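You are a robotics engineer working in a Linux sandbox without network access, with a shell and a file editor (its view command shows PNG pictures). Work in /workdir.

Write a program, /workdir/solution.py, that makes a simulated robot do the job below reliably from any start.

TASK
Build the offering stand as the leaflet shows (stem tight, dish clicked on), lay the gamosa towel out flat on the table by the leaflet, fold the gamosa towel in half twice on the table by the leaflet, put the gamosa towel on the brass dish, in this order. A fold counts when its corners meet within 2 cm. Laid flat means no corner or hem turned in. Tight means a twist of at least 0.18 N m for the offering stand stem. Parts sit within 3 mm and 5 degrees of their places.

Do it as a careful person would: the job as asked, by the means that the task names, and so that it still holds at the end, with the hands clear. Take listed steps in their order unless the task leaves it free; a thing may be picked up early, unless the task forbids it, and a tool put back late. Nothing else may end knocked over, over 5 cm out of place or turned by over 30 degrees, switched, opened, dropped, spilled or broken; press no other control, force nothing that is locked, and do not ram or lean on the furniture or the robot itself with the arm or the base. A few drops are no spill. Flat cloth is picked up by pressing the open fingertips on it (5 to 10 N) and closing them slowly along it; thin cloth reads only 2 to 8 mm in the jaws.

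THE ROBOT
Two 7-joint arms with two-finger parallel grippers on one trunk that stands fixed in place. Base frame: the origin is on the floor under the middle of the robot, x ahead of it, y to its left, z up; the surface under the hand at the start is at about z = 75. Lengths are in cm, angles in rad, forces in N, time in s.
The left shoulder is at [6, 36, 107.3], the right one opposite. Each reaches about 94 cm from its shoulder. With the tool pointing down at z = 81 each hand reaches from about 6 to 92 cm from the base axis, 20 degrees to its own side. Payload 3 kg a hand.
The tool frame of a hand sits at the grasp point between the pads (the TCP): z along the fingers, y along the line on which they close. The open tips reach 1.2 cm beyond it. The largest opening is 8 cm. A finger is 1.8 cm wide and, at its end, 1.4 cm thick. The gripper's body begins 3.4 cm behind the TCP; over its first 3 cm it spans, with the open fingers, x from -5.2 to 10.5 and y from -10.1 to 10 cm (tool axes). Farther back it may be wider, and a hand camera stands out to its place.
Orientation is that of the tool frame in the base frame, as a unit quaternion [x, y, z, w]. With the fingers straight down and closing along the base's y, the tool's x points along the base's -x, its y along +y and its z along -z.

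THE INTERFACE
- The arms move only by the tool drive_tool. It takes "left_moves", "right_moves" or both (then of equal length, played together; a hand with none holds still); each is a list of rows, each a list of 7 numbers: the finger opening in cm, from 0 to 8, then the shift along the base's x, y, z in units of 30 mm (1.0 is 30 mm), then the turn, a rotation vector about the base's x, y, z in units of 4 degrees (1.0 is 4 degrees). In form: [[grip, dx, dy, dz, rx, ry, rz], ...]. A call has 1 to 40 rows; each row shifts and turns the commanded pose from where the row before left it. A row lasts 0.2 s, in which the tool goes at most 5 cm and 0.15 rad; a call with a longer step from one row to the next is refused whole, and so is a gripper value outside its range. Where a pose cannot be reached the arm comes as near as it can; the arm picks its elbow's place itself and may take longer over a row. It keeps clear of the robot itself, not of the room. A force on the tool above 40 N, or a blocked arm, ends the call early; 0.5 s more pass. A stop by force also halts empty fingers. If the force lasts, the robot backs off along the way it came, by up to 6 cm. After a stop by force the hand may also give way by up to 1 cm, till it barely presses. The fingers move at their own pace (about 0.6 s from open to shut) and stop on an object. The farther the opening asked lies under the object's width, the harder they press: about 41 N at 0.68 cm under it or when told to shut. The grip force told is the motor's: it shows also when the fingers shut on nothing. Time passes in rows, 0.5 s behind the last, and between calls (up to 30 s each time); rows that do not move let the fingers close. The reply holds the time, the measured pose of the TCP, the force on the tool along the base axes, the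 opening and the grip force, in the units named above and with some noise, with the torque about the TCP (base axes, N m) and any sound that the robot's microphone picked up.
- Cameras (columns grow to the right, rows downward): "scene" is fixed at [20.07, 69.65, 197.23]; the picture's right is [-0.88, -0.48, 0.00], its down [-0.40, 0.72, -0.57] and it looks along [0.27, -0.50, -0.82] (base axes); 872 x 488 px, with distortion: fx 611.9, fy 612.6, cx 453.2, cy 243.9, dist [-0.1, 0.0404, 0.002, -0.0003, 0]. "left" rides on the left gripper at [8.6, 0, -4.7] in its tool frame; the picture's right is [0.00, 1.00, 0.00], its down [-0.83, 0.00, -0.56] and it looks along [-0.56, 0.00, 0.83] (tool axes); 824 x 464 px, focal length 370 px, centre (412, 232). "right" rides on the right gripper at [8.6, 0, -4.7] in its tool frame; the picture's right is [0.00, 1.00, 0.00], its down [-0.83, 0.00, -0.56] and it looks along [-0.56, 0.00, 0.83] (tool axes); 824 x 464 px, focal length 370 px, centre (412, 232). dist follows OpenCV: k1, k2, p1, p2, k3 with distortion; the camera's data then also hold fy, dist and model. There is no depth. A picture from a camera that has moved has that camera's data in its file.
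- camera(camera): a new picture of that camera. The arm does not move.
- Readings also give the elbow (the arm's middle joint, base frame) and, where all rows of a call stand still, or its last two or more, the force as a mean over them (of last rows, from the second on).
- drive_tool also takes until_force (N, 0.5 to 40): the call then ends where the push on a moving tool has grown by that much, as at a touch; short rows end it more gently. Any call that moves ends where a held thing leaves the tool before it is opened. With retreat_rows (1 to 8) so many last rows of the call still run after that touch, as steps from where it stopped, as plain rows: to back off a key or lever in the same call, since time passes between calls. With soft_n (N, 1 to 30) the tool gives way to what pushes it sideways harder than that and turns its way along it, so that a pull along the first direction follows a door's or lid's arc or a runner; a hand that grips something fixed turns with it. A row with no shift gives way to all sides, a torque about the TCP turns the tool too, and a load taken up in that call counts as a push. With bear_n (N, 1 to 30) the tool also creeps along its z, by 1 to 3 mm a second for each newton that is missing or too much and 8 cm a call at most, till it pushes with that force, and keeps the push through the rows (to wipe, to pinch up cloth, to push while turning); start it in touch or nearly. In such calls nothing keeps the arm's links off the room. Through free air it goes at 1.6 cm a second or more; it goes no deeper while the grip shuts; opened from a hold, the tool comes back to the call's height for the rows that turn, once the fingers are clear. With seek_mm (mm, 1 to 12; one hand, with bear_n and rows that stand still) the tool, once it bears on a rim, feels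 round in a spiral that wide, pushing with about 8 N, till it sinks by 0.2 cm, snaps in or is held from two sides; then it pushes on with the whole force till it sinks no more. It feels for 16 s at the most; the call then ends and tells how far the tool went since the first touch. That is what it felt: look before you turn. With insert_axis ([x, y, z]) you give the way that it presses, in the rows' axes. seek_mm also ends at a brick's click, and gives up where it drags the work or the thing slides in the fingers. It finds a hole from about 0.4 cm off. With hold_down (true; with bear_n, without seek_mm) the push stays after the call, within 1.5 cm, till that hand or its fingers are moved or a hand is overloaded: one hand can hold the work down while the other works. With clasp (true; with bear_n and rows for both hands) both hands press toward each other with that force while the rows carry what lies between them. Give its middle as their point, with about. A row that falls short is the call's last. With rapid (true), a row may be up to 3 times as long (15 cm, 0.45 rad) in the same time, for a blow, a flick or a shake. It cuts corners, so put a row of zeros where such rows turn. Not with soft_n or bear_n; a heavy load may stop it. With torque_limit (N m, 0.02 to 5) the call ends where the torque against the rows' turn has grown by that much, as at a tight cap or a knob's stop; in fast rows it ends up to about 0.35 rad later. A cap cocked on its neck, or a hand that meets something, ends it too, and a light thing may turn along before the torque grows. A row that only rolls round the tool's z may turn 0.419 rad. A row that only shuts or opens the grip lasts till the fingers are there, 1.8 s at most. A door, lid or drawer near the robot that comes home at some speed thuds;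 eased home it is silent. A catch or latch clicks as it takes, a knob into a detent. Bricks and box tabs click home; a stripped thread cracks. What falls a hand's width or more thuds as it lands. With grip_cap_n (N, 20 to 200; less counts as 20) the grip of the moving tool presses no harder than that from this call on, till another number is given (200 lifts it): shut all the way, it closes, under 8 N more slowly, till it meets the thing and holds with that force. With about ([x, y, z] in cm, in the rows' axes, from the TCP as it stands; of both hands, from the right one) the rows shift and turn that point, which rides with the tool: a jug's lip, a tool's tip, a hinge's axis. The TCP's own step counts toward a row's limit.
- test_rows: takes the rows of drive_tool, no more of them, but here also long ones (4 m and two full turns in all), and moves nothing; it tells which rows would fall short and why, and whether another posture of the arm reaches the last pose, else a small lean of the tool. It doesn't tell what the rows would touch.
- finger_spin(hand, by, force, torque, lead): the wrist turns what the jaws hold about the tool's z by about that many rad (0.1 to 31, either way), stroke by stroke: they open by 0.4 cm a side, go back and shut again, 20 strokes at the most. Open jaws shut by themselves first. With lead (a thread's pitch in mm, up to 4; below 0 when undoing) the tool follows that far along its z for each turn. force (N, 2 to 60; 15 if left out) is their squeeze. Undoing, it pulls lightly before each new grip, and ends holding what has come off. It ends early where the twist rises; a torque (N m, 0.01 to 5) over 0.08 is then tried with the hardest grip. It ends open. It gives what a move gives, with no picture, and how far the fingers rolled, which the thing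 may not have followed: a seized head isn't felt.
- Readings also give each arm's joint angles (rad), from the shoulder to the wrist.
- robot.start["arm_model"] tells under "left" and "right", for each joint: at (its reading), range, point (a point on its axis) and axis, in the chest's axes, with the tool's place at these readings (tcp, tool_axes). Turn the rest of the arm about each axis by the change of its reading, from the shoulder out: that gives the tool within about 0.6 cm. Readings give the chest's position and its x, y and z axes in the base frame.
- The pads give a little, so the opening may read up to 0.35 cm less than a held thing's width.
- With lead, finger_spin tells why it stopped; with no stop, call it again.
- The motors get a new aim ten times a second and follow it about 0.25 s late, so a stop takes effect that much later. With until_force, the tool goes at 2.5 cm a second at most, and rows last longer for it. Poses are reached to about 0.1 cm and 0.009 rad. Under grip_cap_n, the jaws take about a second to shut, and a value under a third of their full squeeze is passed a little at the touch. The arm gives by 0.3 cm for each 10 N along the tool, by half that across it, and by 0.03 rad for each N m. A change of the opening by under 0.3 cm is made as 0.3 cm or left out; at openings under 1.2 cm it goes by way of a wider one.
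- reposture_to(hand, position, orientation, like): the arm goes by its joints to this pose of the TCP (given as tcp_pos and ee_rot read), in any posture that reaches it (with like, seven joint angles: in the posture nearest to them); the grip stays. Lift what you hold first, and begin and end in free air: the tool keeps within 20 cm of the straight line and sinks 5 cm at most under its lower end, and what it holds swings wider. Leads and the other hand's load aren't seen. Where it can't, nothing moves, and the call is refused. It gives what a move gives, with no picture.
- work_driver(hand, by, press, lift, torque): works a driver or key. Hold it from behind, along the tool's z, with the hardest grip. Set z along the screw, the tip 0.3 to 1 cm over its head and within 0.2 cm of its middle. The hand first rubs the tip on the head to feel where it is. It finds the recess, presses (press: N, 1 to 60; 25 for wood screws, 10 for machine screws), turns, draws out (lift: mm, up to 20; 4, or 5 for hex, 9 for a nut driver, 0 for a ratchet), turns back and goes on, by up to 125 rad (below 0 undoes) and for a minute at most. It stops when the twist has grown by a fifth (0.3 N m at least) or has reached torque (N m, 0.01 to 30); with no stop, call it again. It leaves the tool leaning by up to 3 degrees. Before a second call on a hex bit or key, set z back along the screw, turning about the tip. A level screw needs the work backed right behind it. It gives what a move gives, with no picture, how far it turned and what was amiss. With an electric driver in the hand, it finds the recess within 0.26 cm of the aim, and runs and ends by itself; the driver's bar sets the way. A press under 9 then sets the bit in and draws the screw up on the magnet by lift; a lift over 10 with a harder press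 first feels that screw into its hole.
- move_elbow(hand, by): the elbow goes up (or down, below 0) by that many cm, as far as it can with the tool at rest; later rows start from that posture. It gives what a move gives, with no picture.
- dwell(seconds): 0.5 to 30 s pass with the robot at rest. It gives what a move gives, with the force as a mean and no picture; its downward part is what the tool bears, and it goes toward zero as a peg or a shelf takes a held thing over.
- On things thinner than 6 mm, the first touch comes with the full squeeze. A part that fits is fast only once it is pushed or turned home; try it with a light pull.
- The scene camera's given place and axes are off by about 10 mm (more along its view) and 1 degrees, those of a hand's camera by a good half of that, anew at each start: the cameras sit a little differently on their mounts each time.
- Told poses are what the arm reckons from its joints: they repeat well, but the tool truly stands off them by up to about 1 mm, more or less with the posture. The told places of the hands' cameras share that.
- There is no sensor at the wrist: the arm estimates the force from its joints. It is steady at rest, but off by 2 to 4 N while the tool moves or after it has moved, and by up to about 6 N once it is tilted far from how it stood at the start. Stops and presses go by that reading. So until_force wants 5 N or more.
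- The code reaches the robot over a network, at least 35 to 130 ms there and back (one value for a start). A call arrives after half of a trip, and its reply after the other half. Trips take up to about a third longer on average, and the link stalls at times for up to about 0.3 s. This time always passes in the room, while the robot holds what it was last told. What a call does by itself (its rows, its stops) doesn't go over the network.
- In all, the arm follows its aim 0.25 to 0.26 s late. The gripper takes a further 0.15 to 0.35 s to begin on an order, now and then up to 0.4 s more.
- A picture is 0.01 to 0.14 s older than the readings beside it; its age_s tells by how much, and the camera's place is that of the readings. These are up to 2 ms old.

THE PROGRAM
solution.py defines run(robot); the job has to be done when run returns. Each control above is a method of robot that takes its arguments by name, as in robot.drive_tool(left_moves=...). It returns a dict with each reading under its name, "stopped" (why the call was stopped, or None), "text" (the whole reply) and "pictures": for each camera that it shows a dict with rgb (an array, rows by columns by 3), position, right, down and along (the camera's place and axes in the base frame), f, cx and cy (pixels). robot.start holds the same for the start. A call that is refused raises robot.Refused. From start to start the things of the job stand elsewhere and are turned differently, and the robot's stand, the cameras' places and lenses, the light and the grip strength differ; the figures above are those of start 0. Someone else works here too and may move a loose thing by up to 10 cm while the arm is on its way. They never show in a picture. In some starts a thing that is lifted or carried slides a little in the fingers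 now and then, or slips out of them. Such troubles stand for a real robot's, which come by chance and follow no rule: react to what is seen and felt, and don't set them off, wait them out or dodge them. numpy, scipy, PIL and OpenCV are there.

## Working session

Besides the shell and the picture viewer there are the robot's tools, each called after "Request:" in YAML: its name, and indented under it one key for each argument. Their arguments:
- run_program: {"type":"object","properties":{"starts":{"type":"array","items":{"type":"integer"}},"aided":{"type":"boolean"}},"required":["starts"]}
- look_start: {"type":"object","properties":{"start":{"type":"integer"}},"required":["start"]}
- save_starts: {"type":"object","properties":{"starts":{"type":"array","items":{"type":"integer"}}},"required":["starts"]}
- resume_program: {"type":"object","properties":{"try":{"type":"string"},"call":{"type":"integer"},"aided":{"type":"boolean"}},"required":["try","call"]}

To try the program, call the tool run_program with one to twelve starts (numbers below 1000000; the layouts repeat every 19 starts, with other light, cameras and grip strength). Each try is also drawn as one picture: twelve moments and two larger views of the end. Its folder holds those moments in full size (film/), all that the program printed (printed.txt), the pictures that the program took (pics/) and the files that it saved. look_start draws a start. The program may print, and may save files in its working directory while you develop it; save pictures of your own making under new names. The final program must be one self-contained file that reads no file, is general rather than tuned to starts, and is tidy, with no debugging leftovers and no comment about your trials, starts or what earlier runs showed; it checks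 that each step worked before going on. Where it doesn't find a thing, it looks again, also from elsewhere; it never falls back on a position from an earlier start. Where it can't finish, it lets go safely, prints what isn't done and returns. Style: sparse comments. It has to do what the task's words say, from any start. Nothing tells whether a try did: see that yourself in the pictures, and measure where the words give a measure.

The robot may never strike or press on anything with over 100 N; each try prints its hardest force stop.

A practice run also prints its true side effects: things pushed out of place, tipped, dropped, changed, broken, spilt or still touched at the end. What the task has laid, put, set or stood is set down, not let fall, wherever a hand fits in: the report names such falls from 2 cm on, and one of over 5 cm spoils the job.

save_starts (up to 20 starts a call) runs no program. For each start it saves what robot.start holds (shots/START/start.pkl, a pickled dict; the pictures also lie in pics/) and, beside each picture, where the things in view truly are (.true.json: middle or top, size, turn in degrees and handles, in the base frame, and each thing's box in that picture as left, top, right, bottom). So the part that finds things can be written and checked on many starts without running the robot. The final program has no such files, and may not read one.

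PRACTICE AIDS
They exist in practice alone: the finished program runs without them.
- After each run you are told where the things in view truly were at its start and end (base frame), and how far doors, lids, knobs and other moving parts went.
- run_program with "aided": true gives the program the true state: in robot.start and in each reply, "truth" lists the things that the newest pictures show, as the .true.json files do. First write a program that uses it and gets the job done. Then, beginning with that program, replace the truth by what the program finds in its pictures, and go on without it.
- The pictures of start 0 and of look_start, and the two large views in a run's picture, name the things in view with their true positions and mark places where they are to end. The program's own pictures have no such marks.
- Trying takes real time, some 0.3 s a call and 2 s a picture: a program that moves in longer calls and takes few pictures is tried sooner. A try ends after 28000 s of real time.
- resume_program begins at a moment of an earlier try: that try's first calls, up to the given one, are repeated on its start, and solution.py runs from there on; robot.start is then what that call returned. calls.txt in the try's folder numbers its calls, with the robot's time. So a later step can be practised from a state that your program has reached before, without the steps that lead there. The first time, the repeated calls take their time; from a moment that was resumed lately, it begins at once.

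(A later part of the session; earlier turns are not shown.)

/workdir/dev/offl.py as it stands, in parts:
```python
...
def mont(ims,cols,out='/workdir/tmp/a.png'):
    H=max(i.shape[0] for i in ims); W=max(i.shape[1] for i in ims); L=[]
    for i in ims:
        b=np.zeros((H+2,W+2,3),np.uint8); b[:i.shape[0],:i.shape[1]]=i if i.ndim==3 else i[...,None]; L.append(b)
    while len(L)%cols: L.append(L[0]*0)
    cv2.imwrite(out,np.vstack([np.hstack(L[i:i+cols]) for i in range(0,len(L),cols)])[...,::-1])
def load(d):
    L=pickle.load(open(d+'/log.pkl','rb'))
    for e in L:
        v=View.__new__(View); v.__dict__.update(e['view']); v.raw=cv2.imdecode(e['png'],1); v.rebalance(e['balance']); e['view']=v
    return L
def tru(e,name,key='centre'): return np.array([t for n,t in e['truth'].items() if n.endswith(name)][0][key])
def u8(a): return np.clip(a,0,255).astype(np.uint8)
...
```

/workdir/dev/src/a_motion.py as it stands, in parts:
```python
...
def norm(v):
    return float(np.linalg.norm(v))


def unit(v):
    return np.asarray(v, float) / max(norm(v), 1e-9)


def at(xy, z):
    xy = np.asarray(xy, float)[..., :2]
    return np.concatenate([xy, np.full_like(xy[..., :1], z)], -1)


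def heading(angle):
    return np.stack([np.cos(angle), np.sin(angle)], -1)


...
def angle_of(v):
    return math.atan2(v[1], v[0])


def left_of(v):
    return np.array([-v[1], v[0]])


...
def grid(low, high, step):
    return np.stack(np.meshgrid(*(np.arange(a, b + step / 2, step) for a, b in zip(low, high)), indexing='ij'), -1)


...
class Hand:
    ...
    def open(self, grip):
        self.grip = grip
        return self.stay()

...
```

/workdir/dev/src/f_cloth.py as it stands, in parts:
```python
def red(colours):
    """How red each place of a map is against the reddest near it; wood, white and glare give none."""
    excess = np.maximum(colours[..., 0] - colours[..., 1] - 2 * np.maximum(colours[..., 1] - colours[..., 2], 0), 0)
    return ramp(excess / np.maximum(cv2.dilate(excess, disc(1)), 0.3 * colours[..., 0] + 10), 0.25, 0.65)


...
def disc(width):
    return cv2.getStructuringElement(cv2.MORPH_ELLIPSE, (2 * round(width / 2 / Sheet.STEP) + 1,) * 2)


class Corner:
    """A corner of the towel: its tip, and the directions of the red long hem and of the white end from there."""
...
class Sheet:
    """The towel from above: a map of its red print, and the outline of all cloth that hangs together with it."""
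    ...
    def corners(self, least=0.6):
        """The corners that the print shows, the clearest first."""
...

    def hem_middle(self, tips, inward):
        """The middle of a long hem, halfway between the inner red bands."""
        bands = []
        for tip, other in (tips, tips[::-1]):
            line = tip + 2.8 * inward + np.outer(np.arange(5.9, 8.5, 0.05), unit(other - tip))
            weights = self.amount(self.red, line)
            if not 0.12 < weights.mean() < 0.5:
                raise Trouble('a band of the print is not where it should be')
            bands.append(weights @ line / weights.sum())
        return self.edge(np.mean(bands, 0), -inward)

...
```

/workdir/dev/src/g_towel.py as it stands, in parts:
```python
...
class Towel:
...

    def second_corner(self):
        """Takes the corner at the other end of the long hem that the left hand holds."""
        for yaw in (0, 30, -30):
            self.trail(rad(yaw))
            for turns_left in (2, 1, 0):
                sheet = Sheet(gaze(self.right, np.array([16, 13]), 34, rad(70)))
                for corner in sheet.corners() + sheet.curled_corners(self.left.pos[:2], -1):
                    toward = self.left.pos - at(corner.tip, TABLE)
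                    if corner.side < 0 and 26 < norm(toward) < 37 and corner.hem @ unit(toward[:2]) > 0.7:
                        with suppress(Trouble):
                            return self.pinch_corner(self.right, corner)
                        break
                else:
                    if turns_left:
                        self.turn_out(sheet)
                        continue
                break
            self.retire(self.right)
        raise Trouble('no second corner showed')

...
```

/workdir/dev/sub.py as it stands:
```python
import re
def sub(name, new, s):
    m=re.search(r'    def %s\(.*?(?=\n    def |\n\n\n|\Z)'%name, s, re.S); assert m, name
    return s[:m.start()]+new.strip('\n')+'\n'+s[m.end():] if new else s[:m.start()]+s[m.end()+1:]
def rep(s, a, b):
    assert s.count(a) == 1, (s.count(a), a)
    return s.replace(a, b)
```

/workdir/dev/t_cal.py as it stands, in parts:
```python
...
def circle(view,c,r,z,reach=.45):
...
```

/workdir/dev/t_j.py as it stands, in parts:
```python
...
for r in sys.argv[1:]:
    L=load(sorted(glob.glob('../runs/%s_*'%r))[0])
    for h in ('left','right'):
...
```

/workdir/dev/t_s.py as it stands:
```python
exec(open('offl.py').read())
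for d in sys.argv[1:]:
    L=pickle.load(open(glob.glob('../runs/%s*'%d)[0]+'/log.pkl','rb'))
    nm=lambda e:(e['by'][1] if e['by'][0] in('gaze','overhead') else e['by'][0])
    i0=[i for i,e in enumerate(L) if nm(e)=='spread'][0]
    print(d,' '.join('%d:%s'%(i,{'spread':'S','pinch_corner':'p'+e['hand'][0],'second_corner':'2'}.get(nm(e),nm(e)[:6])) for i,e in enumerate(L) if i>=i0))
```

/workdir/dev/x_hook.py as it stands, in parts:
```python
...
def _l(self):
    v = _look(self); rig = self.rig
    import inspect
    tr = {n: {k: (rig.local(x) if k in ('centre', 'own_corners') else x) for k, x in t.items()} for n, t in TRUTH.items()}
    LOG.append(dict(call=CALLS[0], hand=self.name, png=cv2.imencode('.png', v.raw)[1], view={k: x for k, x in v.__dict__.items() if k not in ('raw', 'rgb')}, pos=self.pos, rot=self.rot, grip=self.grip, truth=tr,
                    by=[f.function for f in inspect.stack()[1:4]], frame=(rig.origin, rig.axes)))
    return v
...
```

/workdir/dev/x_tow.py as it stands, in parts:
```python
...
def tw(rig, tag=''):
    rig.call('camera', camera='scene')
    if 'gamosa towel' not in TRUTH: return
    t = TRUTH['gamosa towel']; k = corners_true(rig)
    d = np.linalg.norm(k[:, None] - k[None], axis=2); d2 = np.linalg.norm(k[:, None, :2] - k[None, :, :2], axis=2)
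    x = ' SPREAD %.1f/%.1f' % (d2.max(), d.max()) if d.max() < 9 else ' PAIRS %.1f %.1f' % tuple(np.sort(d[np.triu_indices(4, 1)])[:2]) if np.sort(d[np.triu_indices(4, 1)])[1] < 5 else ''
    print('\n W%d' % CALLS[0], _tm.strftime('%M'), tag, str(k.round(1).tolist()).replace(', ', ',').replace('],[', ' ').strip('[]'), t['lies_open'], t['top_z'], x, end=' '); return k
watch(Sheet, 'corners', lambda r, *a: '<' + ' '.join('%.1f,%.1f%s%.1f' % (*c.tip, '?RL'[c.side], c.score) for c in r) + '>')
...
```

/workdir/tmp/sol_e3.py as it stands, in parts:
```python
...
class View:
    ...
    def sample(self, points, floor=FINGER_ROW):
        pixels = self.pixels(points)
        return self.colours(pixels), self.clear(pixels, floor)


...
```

```bash
cd /workdir/dev; python3 t_s.py 124_start159 124_start152 124_start167 124_start165 | cut -c1-400; cat > t_q.py <<'E'
exec(open('offl.py').read())
ims=[]
for d in sorted(glob.glob('../runs/%s_*'%sys.argv[1])):
    try: L=load(d)
    except Exception: continue
    for i,e in enumerate(L):
        if 'spread' in e['by'][:2] and e['by'][0]=='gaze' and 'gamosa towel' in e['truth'] and e['truth']['gamosa towel']['lies_open']>.96:
            k=tru(e,'towel','own_corners'); s=Sheet(e['view']); cs=s.corners(.2)
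            for p in k:
                c=min(cs,key=lambda c:norm(c.tip-p[:2])); 
                if p[2]>75.65 or c.score<.85 or norm(c.tip-p[:2])>.8:
                    P=grid(p[:2]-5,p[:2]+5,.07); im=u8(e['view'].sample(at(P,75.1),464)[0]).copy()
                    cv2.circle(im,(71,71),2,(0,0,255),-1); cv2.circle(im,tuple(int(v) for v in ((c.tip-p[:2]+5)/.07)[::-1]),2,(0,255,0),-1)
                    cv2.putText(im,'%s:%d %.2f'%(d[-3:],i,c.score),(2,12),0,.42,(255,255,0),1); cv2.putText(im,'%.0f,%.0f z%.1f'%tuple(p),(2,138),0,.42,(0,255,255),1); ims.append(im)
print(len(ims)); mont(ims[:48],12)
E
python3 t_q.py 124
```

```text
124_start159 36:S 37:pl 38:2 39:pr 40:S 41:fold_a 42:folded 43:folded 44:S 45:S 46:pl 47:pl 48:S 49:pl 50:2 51:2 52:2 53:2 54:2 55:2 56:2 57:2 58:2 59:S 60:pl 61:S 62:pl 63:2 64:pr 65:S 66:fold_a 67:folded 68:folded 69:fold_a 70:folded 71:folded 72:S 73:S 74:pl 75:S 76:pl 77:2 78:2 79:2 80:2 81:pr 82:S 83:pl 84:2 85:2 86:2 87:2 88:2 89:pr 90:S 91:fetch 92:S 93:fetch 94:S 95:fetch 96:S 97:fetch 98:
124_start152 50:S 51:pl 52:2 53:2 54:pr 55:pr 56:pr 57:S 58:fold_a 59:S 60:fold_a 61:S 62:fold_a 63:S 64:pl 65:2 66:2 67:pr 68:S 69:pl 70:pr 71:S 72:pl 73:pr 74:S 75:fold_a 76:S 77:fold_a
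124_start167 42:S 43:pl 44:2 45:2 46:pr 47:S 48:S 49:fold_a 50:S 51:pl 52:pr 53:S 54:fold_a 55:folded 56:folded 57:fold_a 58:folded 59:folded 60:folded 61:S 62:fetch 63:S 64:fetch 65:S 66:fetch 67:S 68:fetch 69:S 70:fetch 71:S 72:fetch 73:S 74:fetch 75:S 76:fetch 77:S 78:fetch 79:S 80:fetch 81:S 82:fetch 83:S 84:fetch 85:S 86:fetch 87:S 88:fetch
124_start165 49:S 50:pl 51:2 52:2 53:pr 54:S 55:pl 56:2 57:pr 58:S 59:pl 60:pr 61:pr 62:S 63:pl 64:2 65:2 66:pr 67:S 68:fold_a 69:folded 70:folded 71:S 72:pl 73:2 74:pr 75:S 76:fetch 77:S 78:fetch 79:S 80:fetch 81:S 82:fetch 83:S 84:fetch 85:S 86:fetch 87:S 88:fetch 89:S 90:fetch 91:S 92:fetch 93:S 94:fetch 95:S 96:fetch 97:S 98:fetch 99:S 100:fetch
39
```

View /workdir/tmp/a.png

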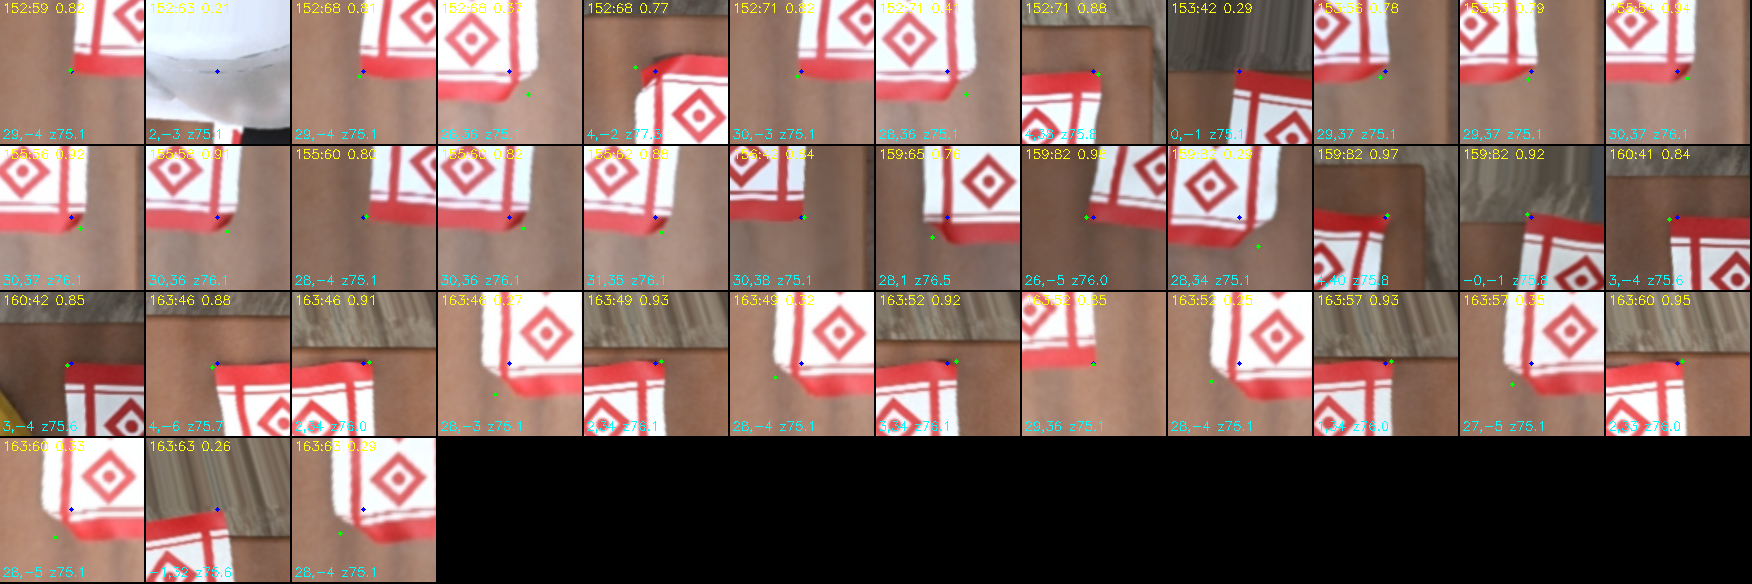

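```bash
cd /workdir/dev; cat > t_r.py <<'E'
exec(open('offl.py').read())
ims=[]
for a in sys.argv[1:]:
    r,ref,q=a.split(':'); L=load(glob.glob('../runs/%s*'%r.replace('/','_start'))[0])
    k=tru(L[int(ref)],'towel','own_corners'); j=np.argmax(k[:,:2]@np.array(eval(q))); n=0
    for i,e in enumerate(L):
        if 'gamosa towel' in e['truth'] and ('spread' in e['by'] or 'second_corner' in e['by'] or 'folded' in e['by']) and e['by'][0]=='gaze' and n<24:
            p=tru(e,'towel','own_corners')[j]
            P=grid(p[:2]-5,p[:2]+5,.07); im=u8(e['view'].sample(at(P,p[2]),464)[0]).copy(); cv2.circle(im,(71,71),2,(0,0,255),-1)
            cv2.putText(im,'%s:%d %s%d'%(r[-3:],i,e['by'][1][:3],j),(2,12),0,.42,(255,255,0),1); cv2.putText(im,'%.0f,%.0f z%.1f'%tuple(p),(2,138),0,.42,(0,255,255),1); ims.append(im); n+=1
    while len(ims)%12: ims.append(ims[0]*0)
mont(ims,12)
E
python3 t_r.py 124/163:46:1,-1 124/155:54:1,1 124/152:68:1,1 124/159:65:1,-1
```

```text
(no output)
```

View /workdir/tmp/a.png

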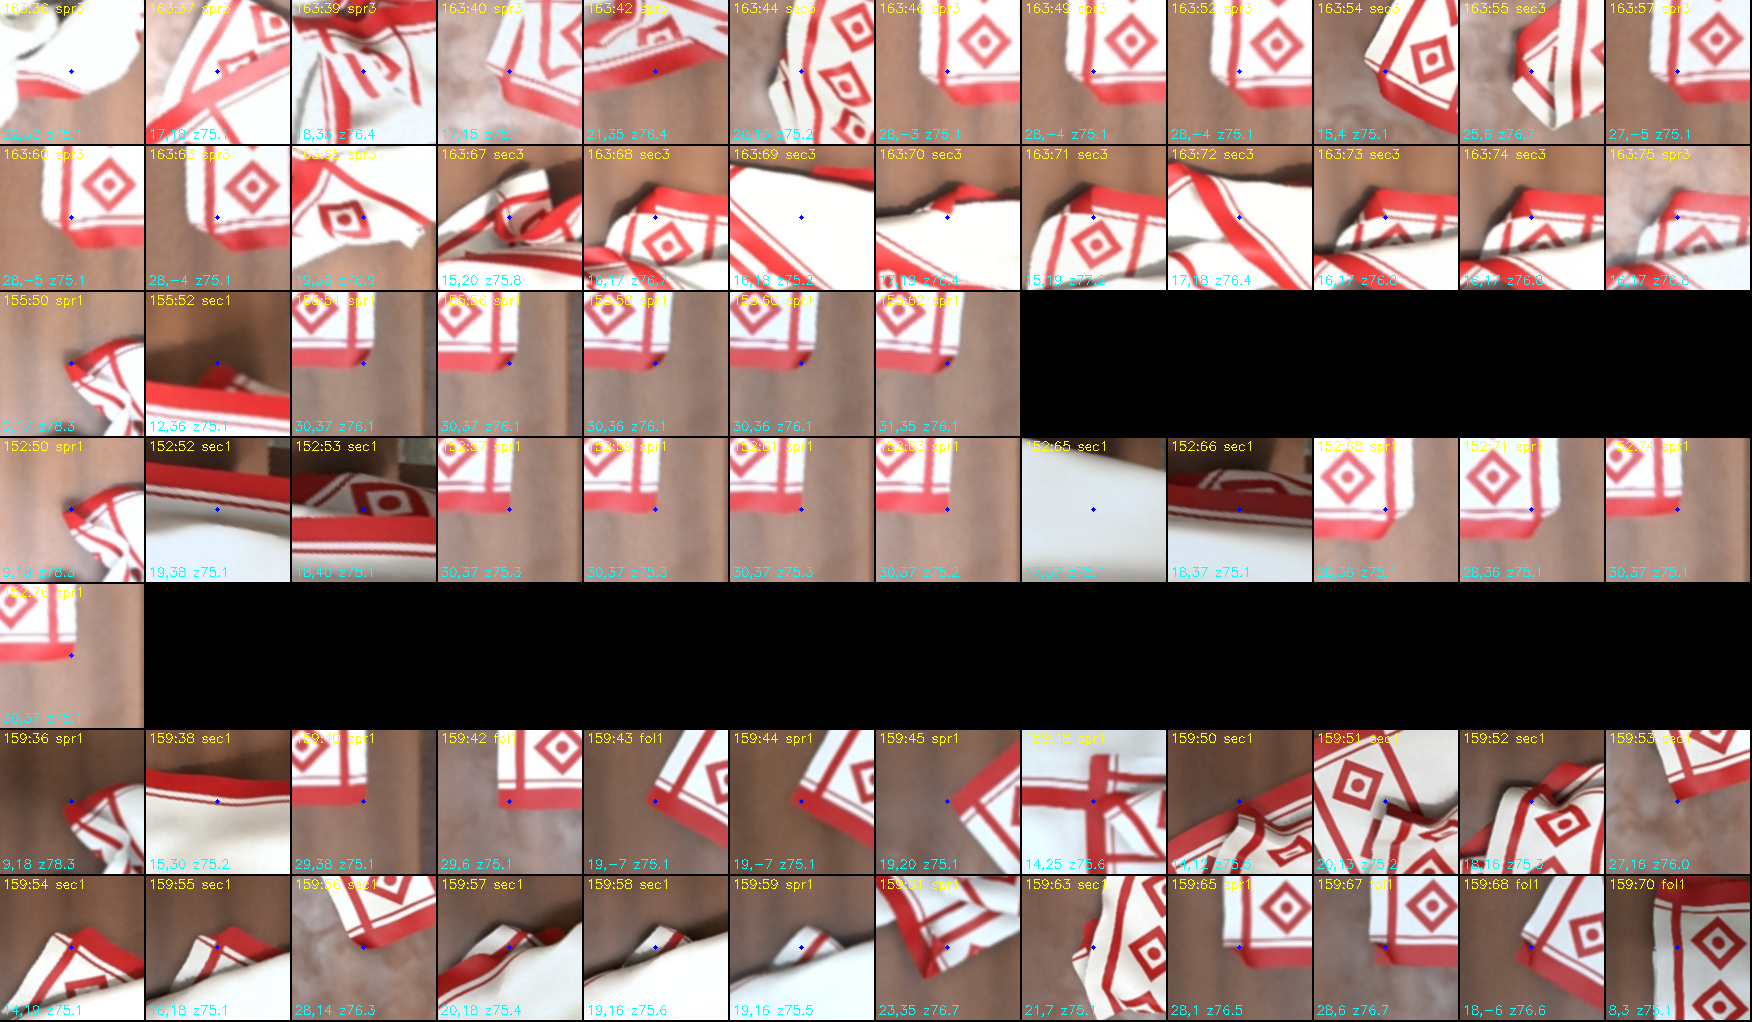

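```bash
cd /workdir/dev; python3 - <<'E'
from sub import *
s=open('src/f_cloth.py').read()
s=rep(s,'''    def hem_middle(self''','''    def bluntness(self, corner):
        """How far the outline at a corner stays behind the point where its two edges would meet."""
        axes = np.array([corner.hem, corner.end])
        offsets = (self.cloth - corner.tip) @ np.linalg.inv(axes)
        offsets = offsets[(offsets < 5.5).all(1)]
        edges = [offsets[offsets[:, 1 - i] > 2.5, i] for i in (0, 1)]
        if not all(map(len, edges)):
            return math.inf
        return (np.sort(offsets.sum(1))[:2].mean() - sum(np.percentile(edge, 1) for edge in edges)) / math.sqrt(2)

    def outer_tip(self):
        """The end of the outline that has a red hem and sticks out farthest, taken as a corner however it is creased."""
        middle = self.cloth.mean(0)
        hems = self.points[self.mask & (cv2.dilate(self.red, disc(2)) > 0.5)]
        tip = hems[np.linalg.norm(hems - middle, axis=1).argmax()]
        near = self.mask & (np.linalg.norm(self.points - tip, axis=2) < 6)
        offsets, redness = self.points[near] - tip, self.red[near]
        inward = unit(offsets.mean(0))
        side = 1 if offsets @ left_of(inward) @ redness < 0 else -1
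        return Corner(tip, *heading(angle_of(inward) + side * np.radians([-45, 45])), score=0.0)

    def hem_middle(self''')
open('src/f_cloth.py','w').write(s)
E
cat > t_b.py <<'E'
exec(open('offl.py').read())
rows=[]
for d in sorted(sum((glob.glob('../runs/%s_*'%r) for r in sys.argv[1:]),[])):
    try: L=load(d)
    except Exception: continue
    for i,e in enumerate(L):
        if 'spread' in e['by'][:2] and e['by'][0]=='gaze' and 'gamosa towel' in e['truth'] and e['truth']['gamosa towel']['lies_open']>.96:
            k=tru(e,'towel','own_corners'); s=Sheet(e['view']); cs=s.corners(.2)
            for p in k:
                c=min(cs,key=lambda c:norm(c.tip-p[:2]))
                if norm(c.tip-p[:2])<3.5: rows.append((s.bluntness(c),c.score,(p[:2]-c.tip)@c.inward,p[2],d[-3:],i,p[0]))
rows.sort(reverse=True)
for r in rows[:34]: print('%.2f sc%.2f in%.1f z%.1f %s:%d x%.0f'%r, end=' | ')
print(len(rows), np.percentile([r[0] for r in rows],[5,25,50,75]))
E
python3 t_b.py 124
cat > t_o.py <<'E'
exec(open('offl.py').read())
ims=[]
for d in sorted(glob.glob('../runs/%s_*'%sys.argv[1])):
    try: L=load(d)
    except Exception: continue
    for i,e in enumerate(L):
        if 'spread' in e['by'][:2] and e['by'][0]=='gaze' and 'gamosa towel' in e['truth'] and e['truth']['gamosa towel']['lies_open']<.5:
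            k=tru(e,'towel','own_corners'); s=Sheet(e['view'])
            if not len(s.cloth) or k[:,2].max()<70: continue
            c=s.outer_tip(); p=c.tip+3*c.inward
            P=grid(p-7,p+7,.1); im=u8(e['view'].sample(at(P,75.1),464)[0]).copy(); Q=lambda q:tuple(int(v) for v in ((q[:2]-p+7)/.1)[::-1])
            for q in k: cv2.circle(im,Q(q),2,(0,0,255),-1)
            cv2.line(im,Q(c.tip),Q(c.tip+4*c.hem),(0,0,0),1); cv2.line(im,Q(c.tip),Q(c.tip+3*c.end),(0,255,255),1)
            cv2.putText(im,'%s:%d %s'%(d[-3:],i,'?RL'[c.side]),(2,12),0,.42,(255,255,0),1); ims.append(im)
print(len(ims)); mont(ims[:72],12)
E
python3 t_o.py 124
```

```text
1.25 sc0.29 in2.5 z75.1 159:82 x28 | 1.23 sc0.29 in2.3 z75.1 163:63 x28 | 1.14 sc0.25 in2.3 z75.1 163:52 x28 | 1.05 sc0.32 in2.1 z75.1 163:49 x28 | 1.05 sc0.27 in2.4 z75.1 163:46 x28 | 1.02 sc0.37 in2.1 z75.1 152:68 x28 | 0.97 sc0.35 in2.0 z75.1 163:57 x27 | 0.95 sc0.33 in2.2 z75.1 163:60 x28 | 0.90 sc0.41 in2.1 z75.1 152:71 x28 | 0.68 sc0.77 in1.3 z77.3 152:68 x4 | 0.57 sc0.82 in1.2 z76.1 155:60 x30 | 0.55 sc0.78 in0.1 z75.1 153:56 x29 | 0.53 sc0.79 in0.3 z75.1 153:57 x29 | 0.49 sc0.98 in0.4 z75.1 165:67 x30 | 0.47 sc0.76 in1.8 z76.5 159:65 x28 | 0.46 sc0.88 in0.1 z75.1 153:42 x30 | 0.45 sc0.99 in0.4 z75.1 152:74 x30 | 0.44 sc0.99 in0.4 z75.1 152:76 x30 | 0.44 sc0.91 in1.2 z76.1 155:58 x30 | 0.36 sc0.97 in0.2 z75.1 167:47 x34 | 0.33 sc0.96 in0.3 z75.4 167:50 x33 | 0.33 sc0.90 in0.2 z75.1 161:41 x34 | 0.32 sc0.93 in0.3 z75.4 153:42 x5 | 0.31 sc0.98 in0.3 z75.3 167:53 x32 | 0.31 sc0.98 in0.3 z75.1 159:40 x29 | 0.31 sc0.97 in0.3 z75.4 167:48 x33 | 0.31 sc0.84 in0.2 z75.1 156:42 x30 | 0.31 sc0.91 in0.4 z75.3 152:61 x30 | 0.31 sc0.93 in0.3 z75.5 152:57 x4 | 0.30 sc0.96 in0.3 z75.1 152:76 x30 | 0.30 sc0.95 in0.1 z75.5 152:61 x4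 | 0.30 sc0.92 in0.3 z75.5 152:59 x4 | 0.29 sc0.92 in1.0 z76.1 155:56 x30 | 0.29 sc0.93 in-0.0 z75.1 155:54 x29 | 141 [-0.13  0.    0.1   0.28]
67
```

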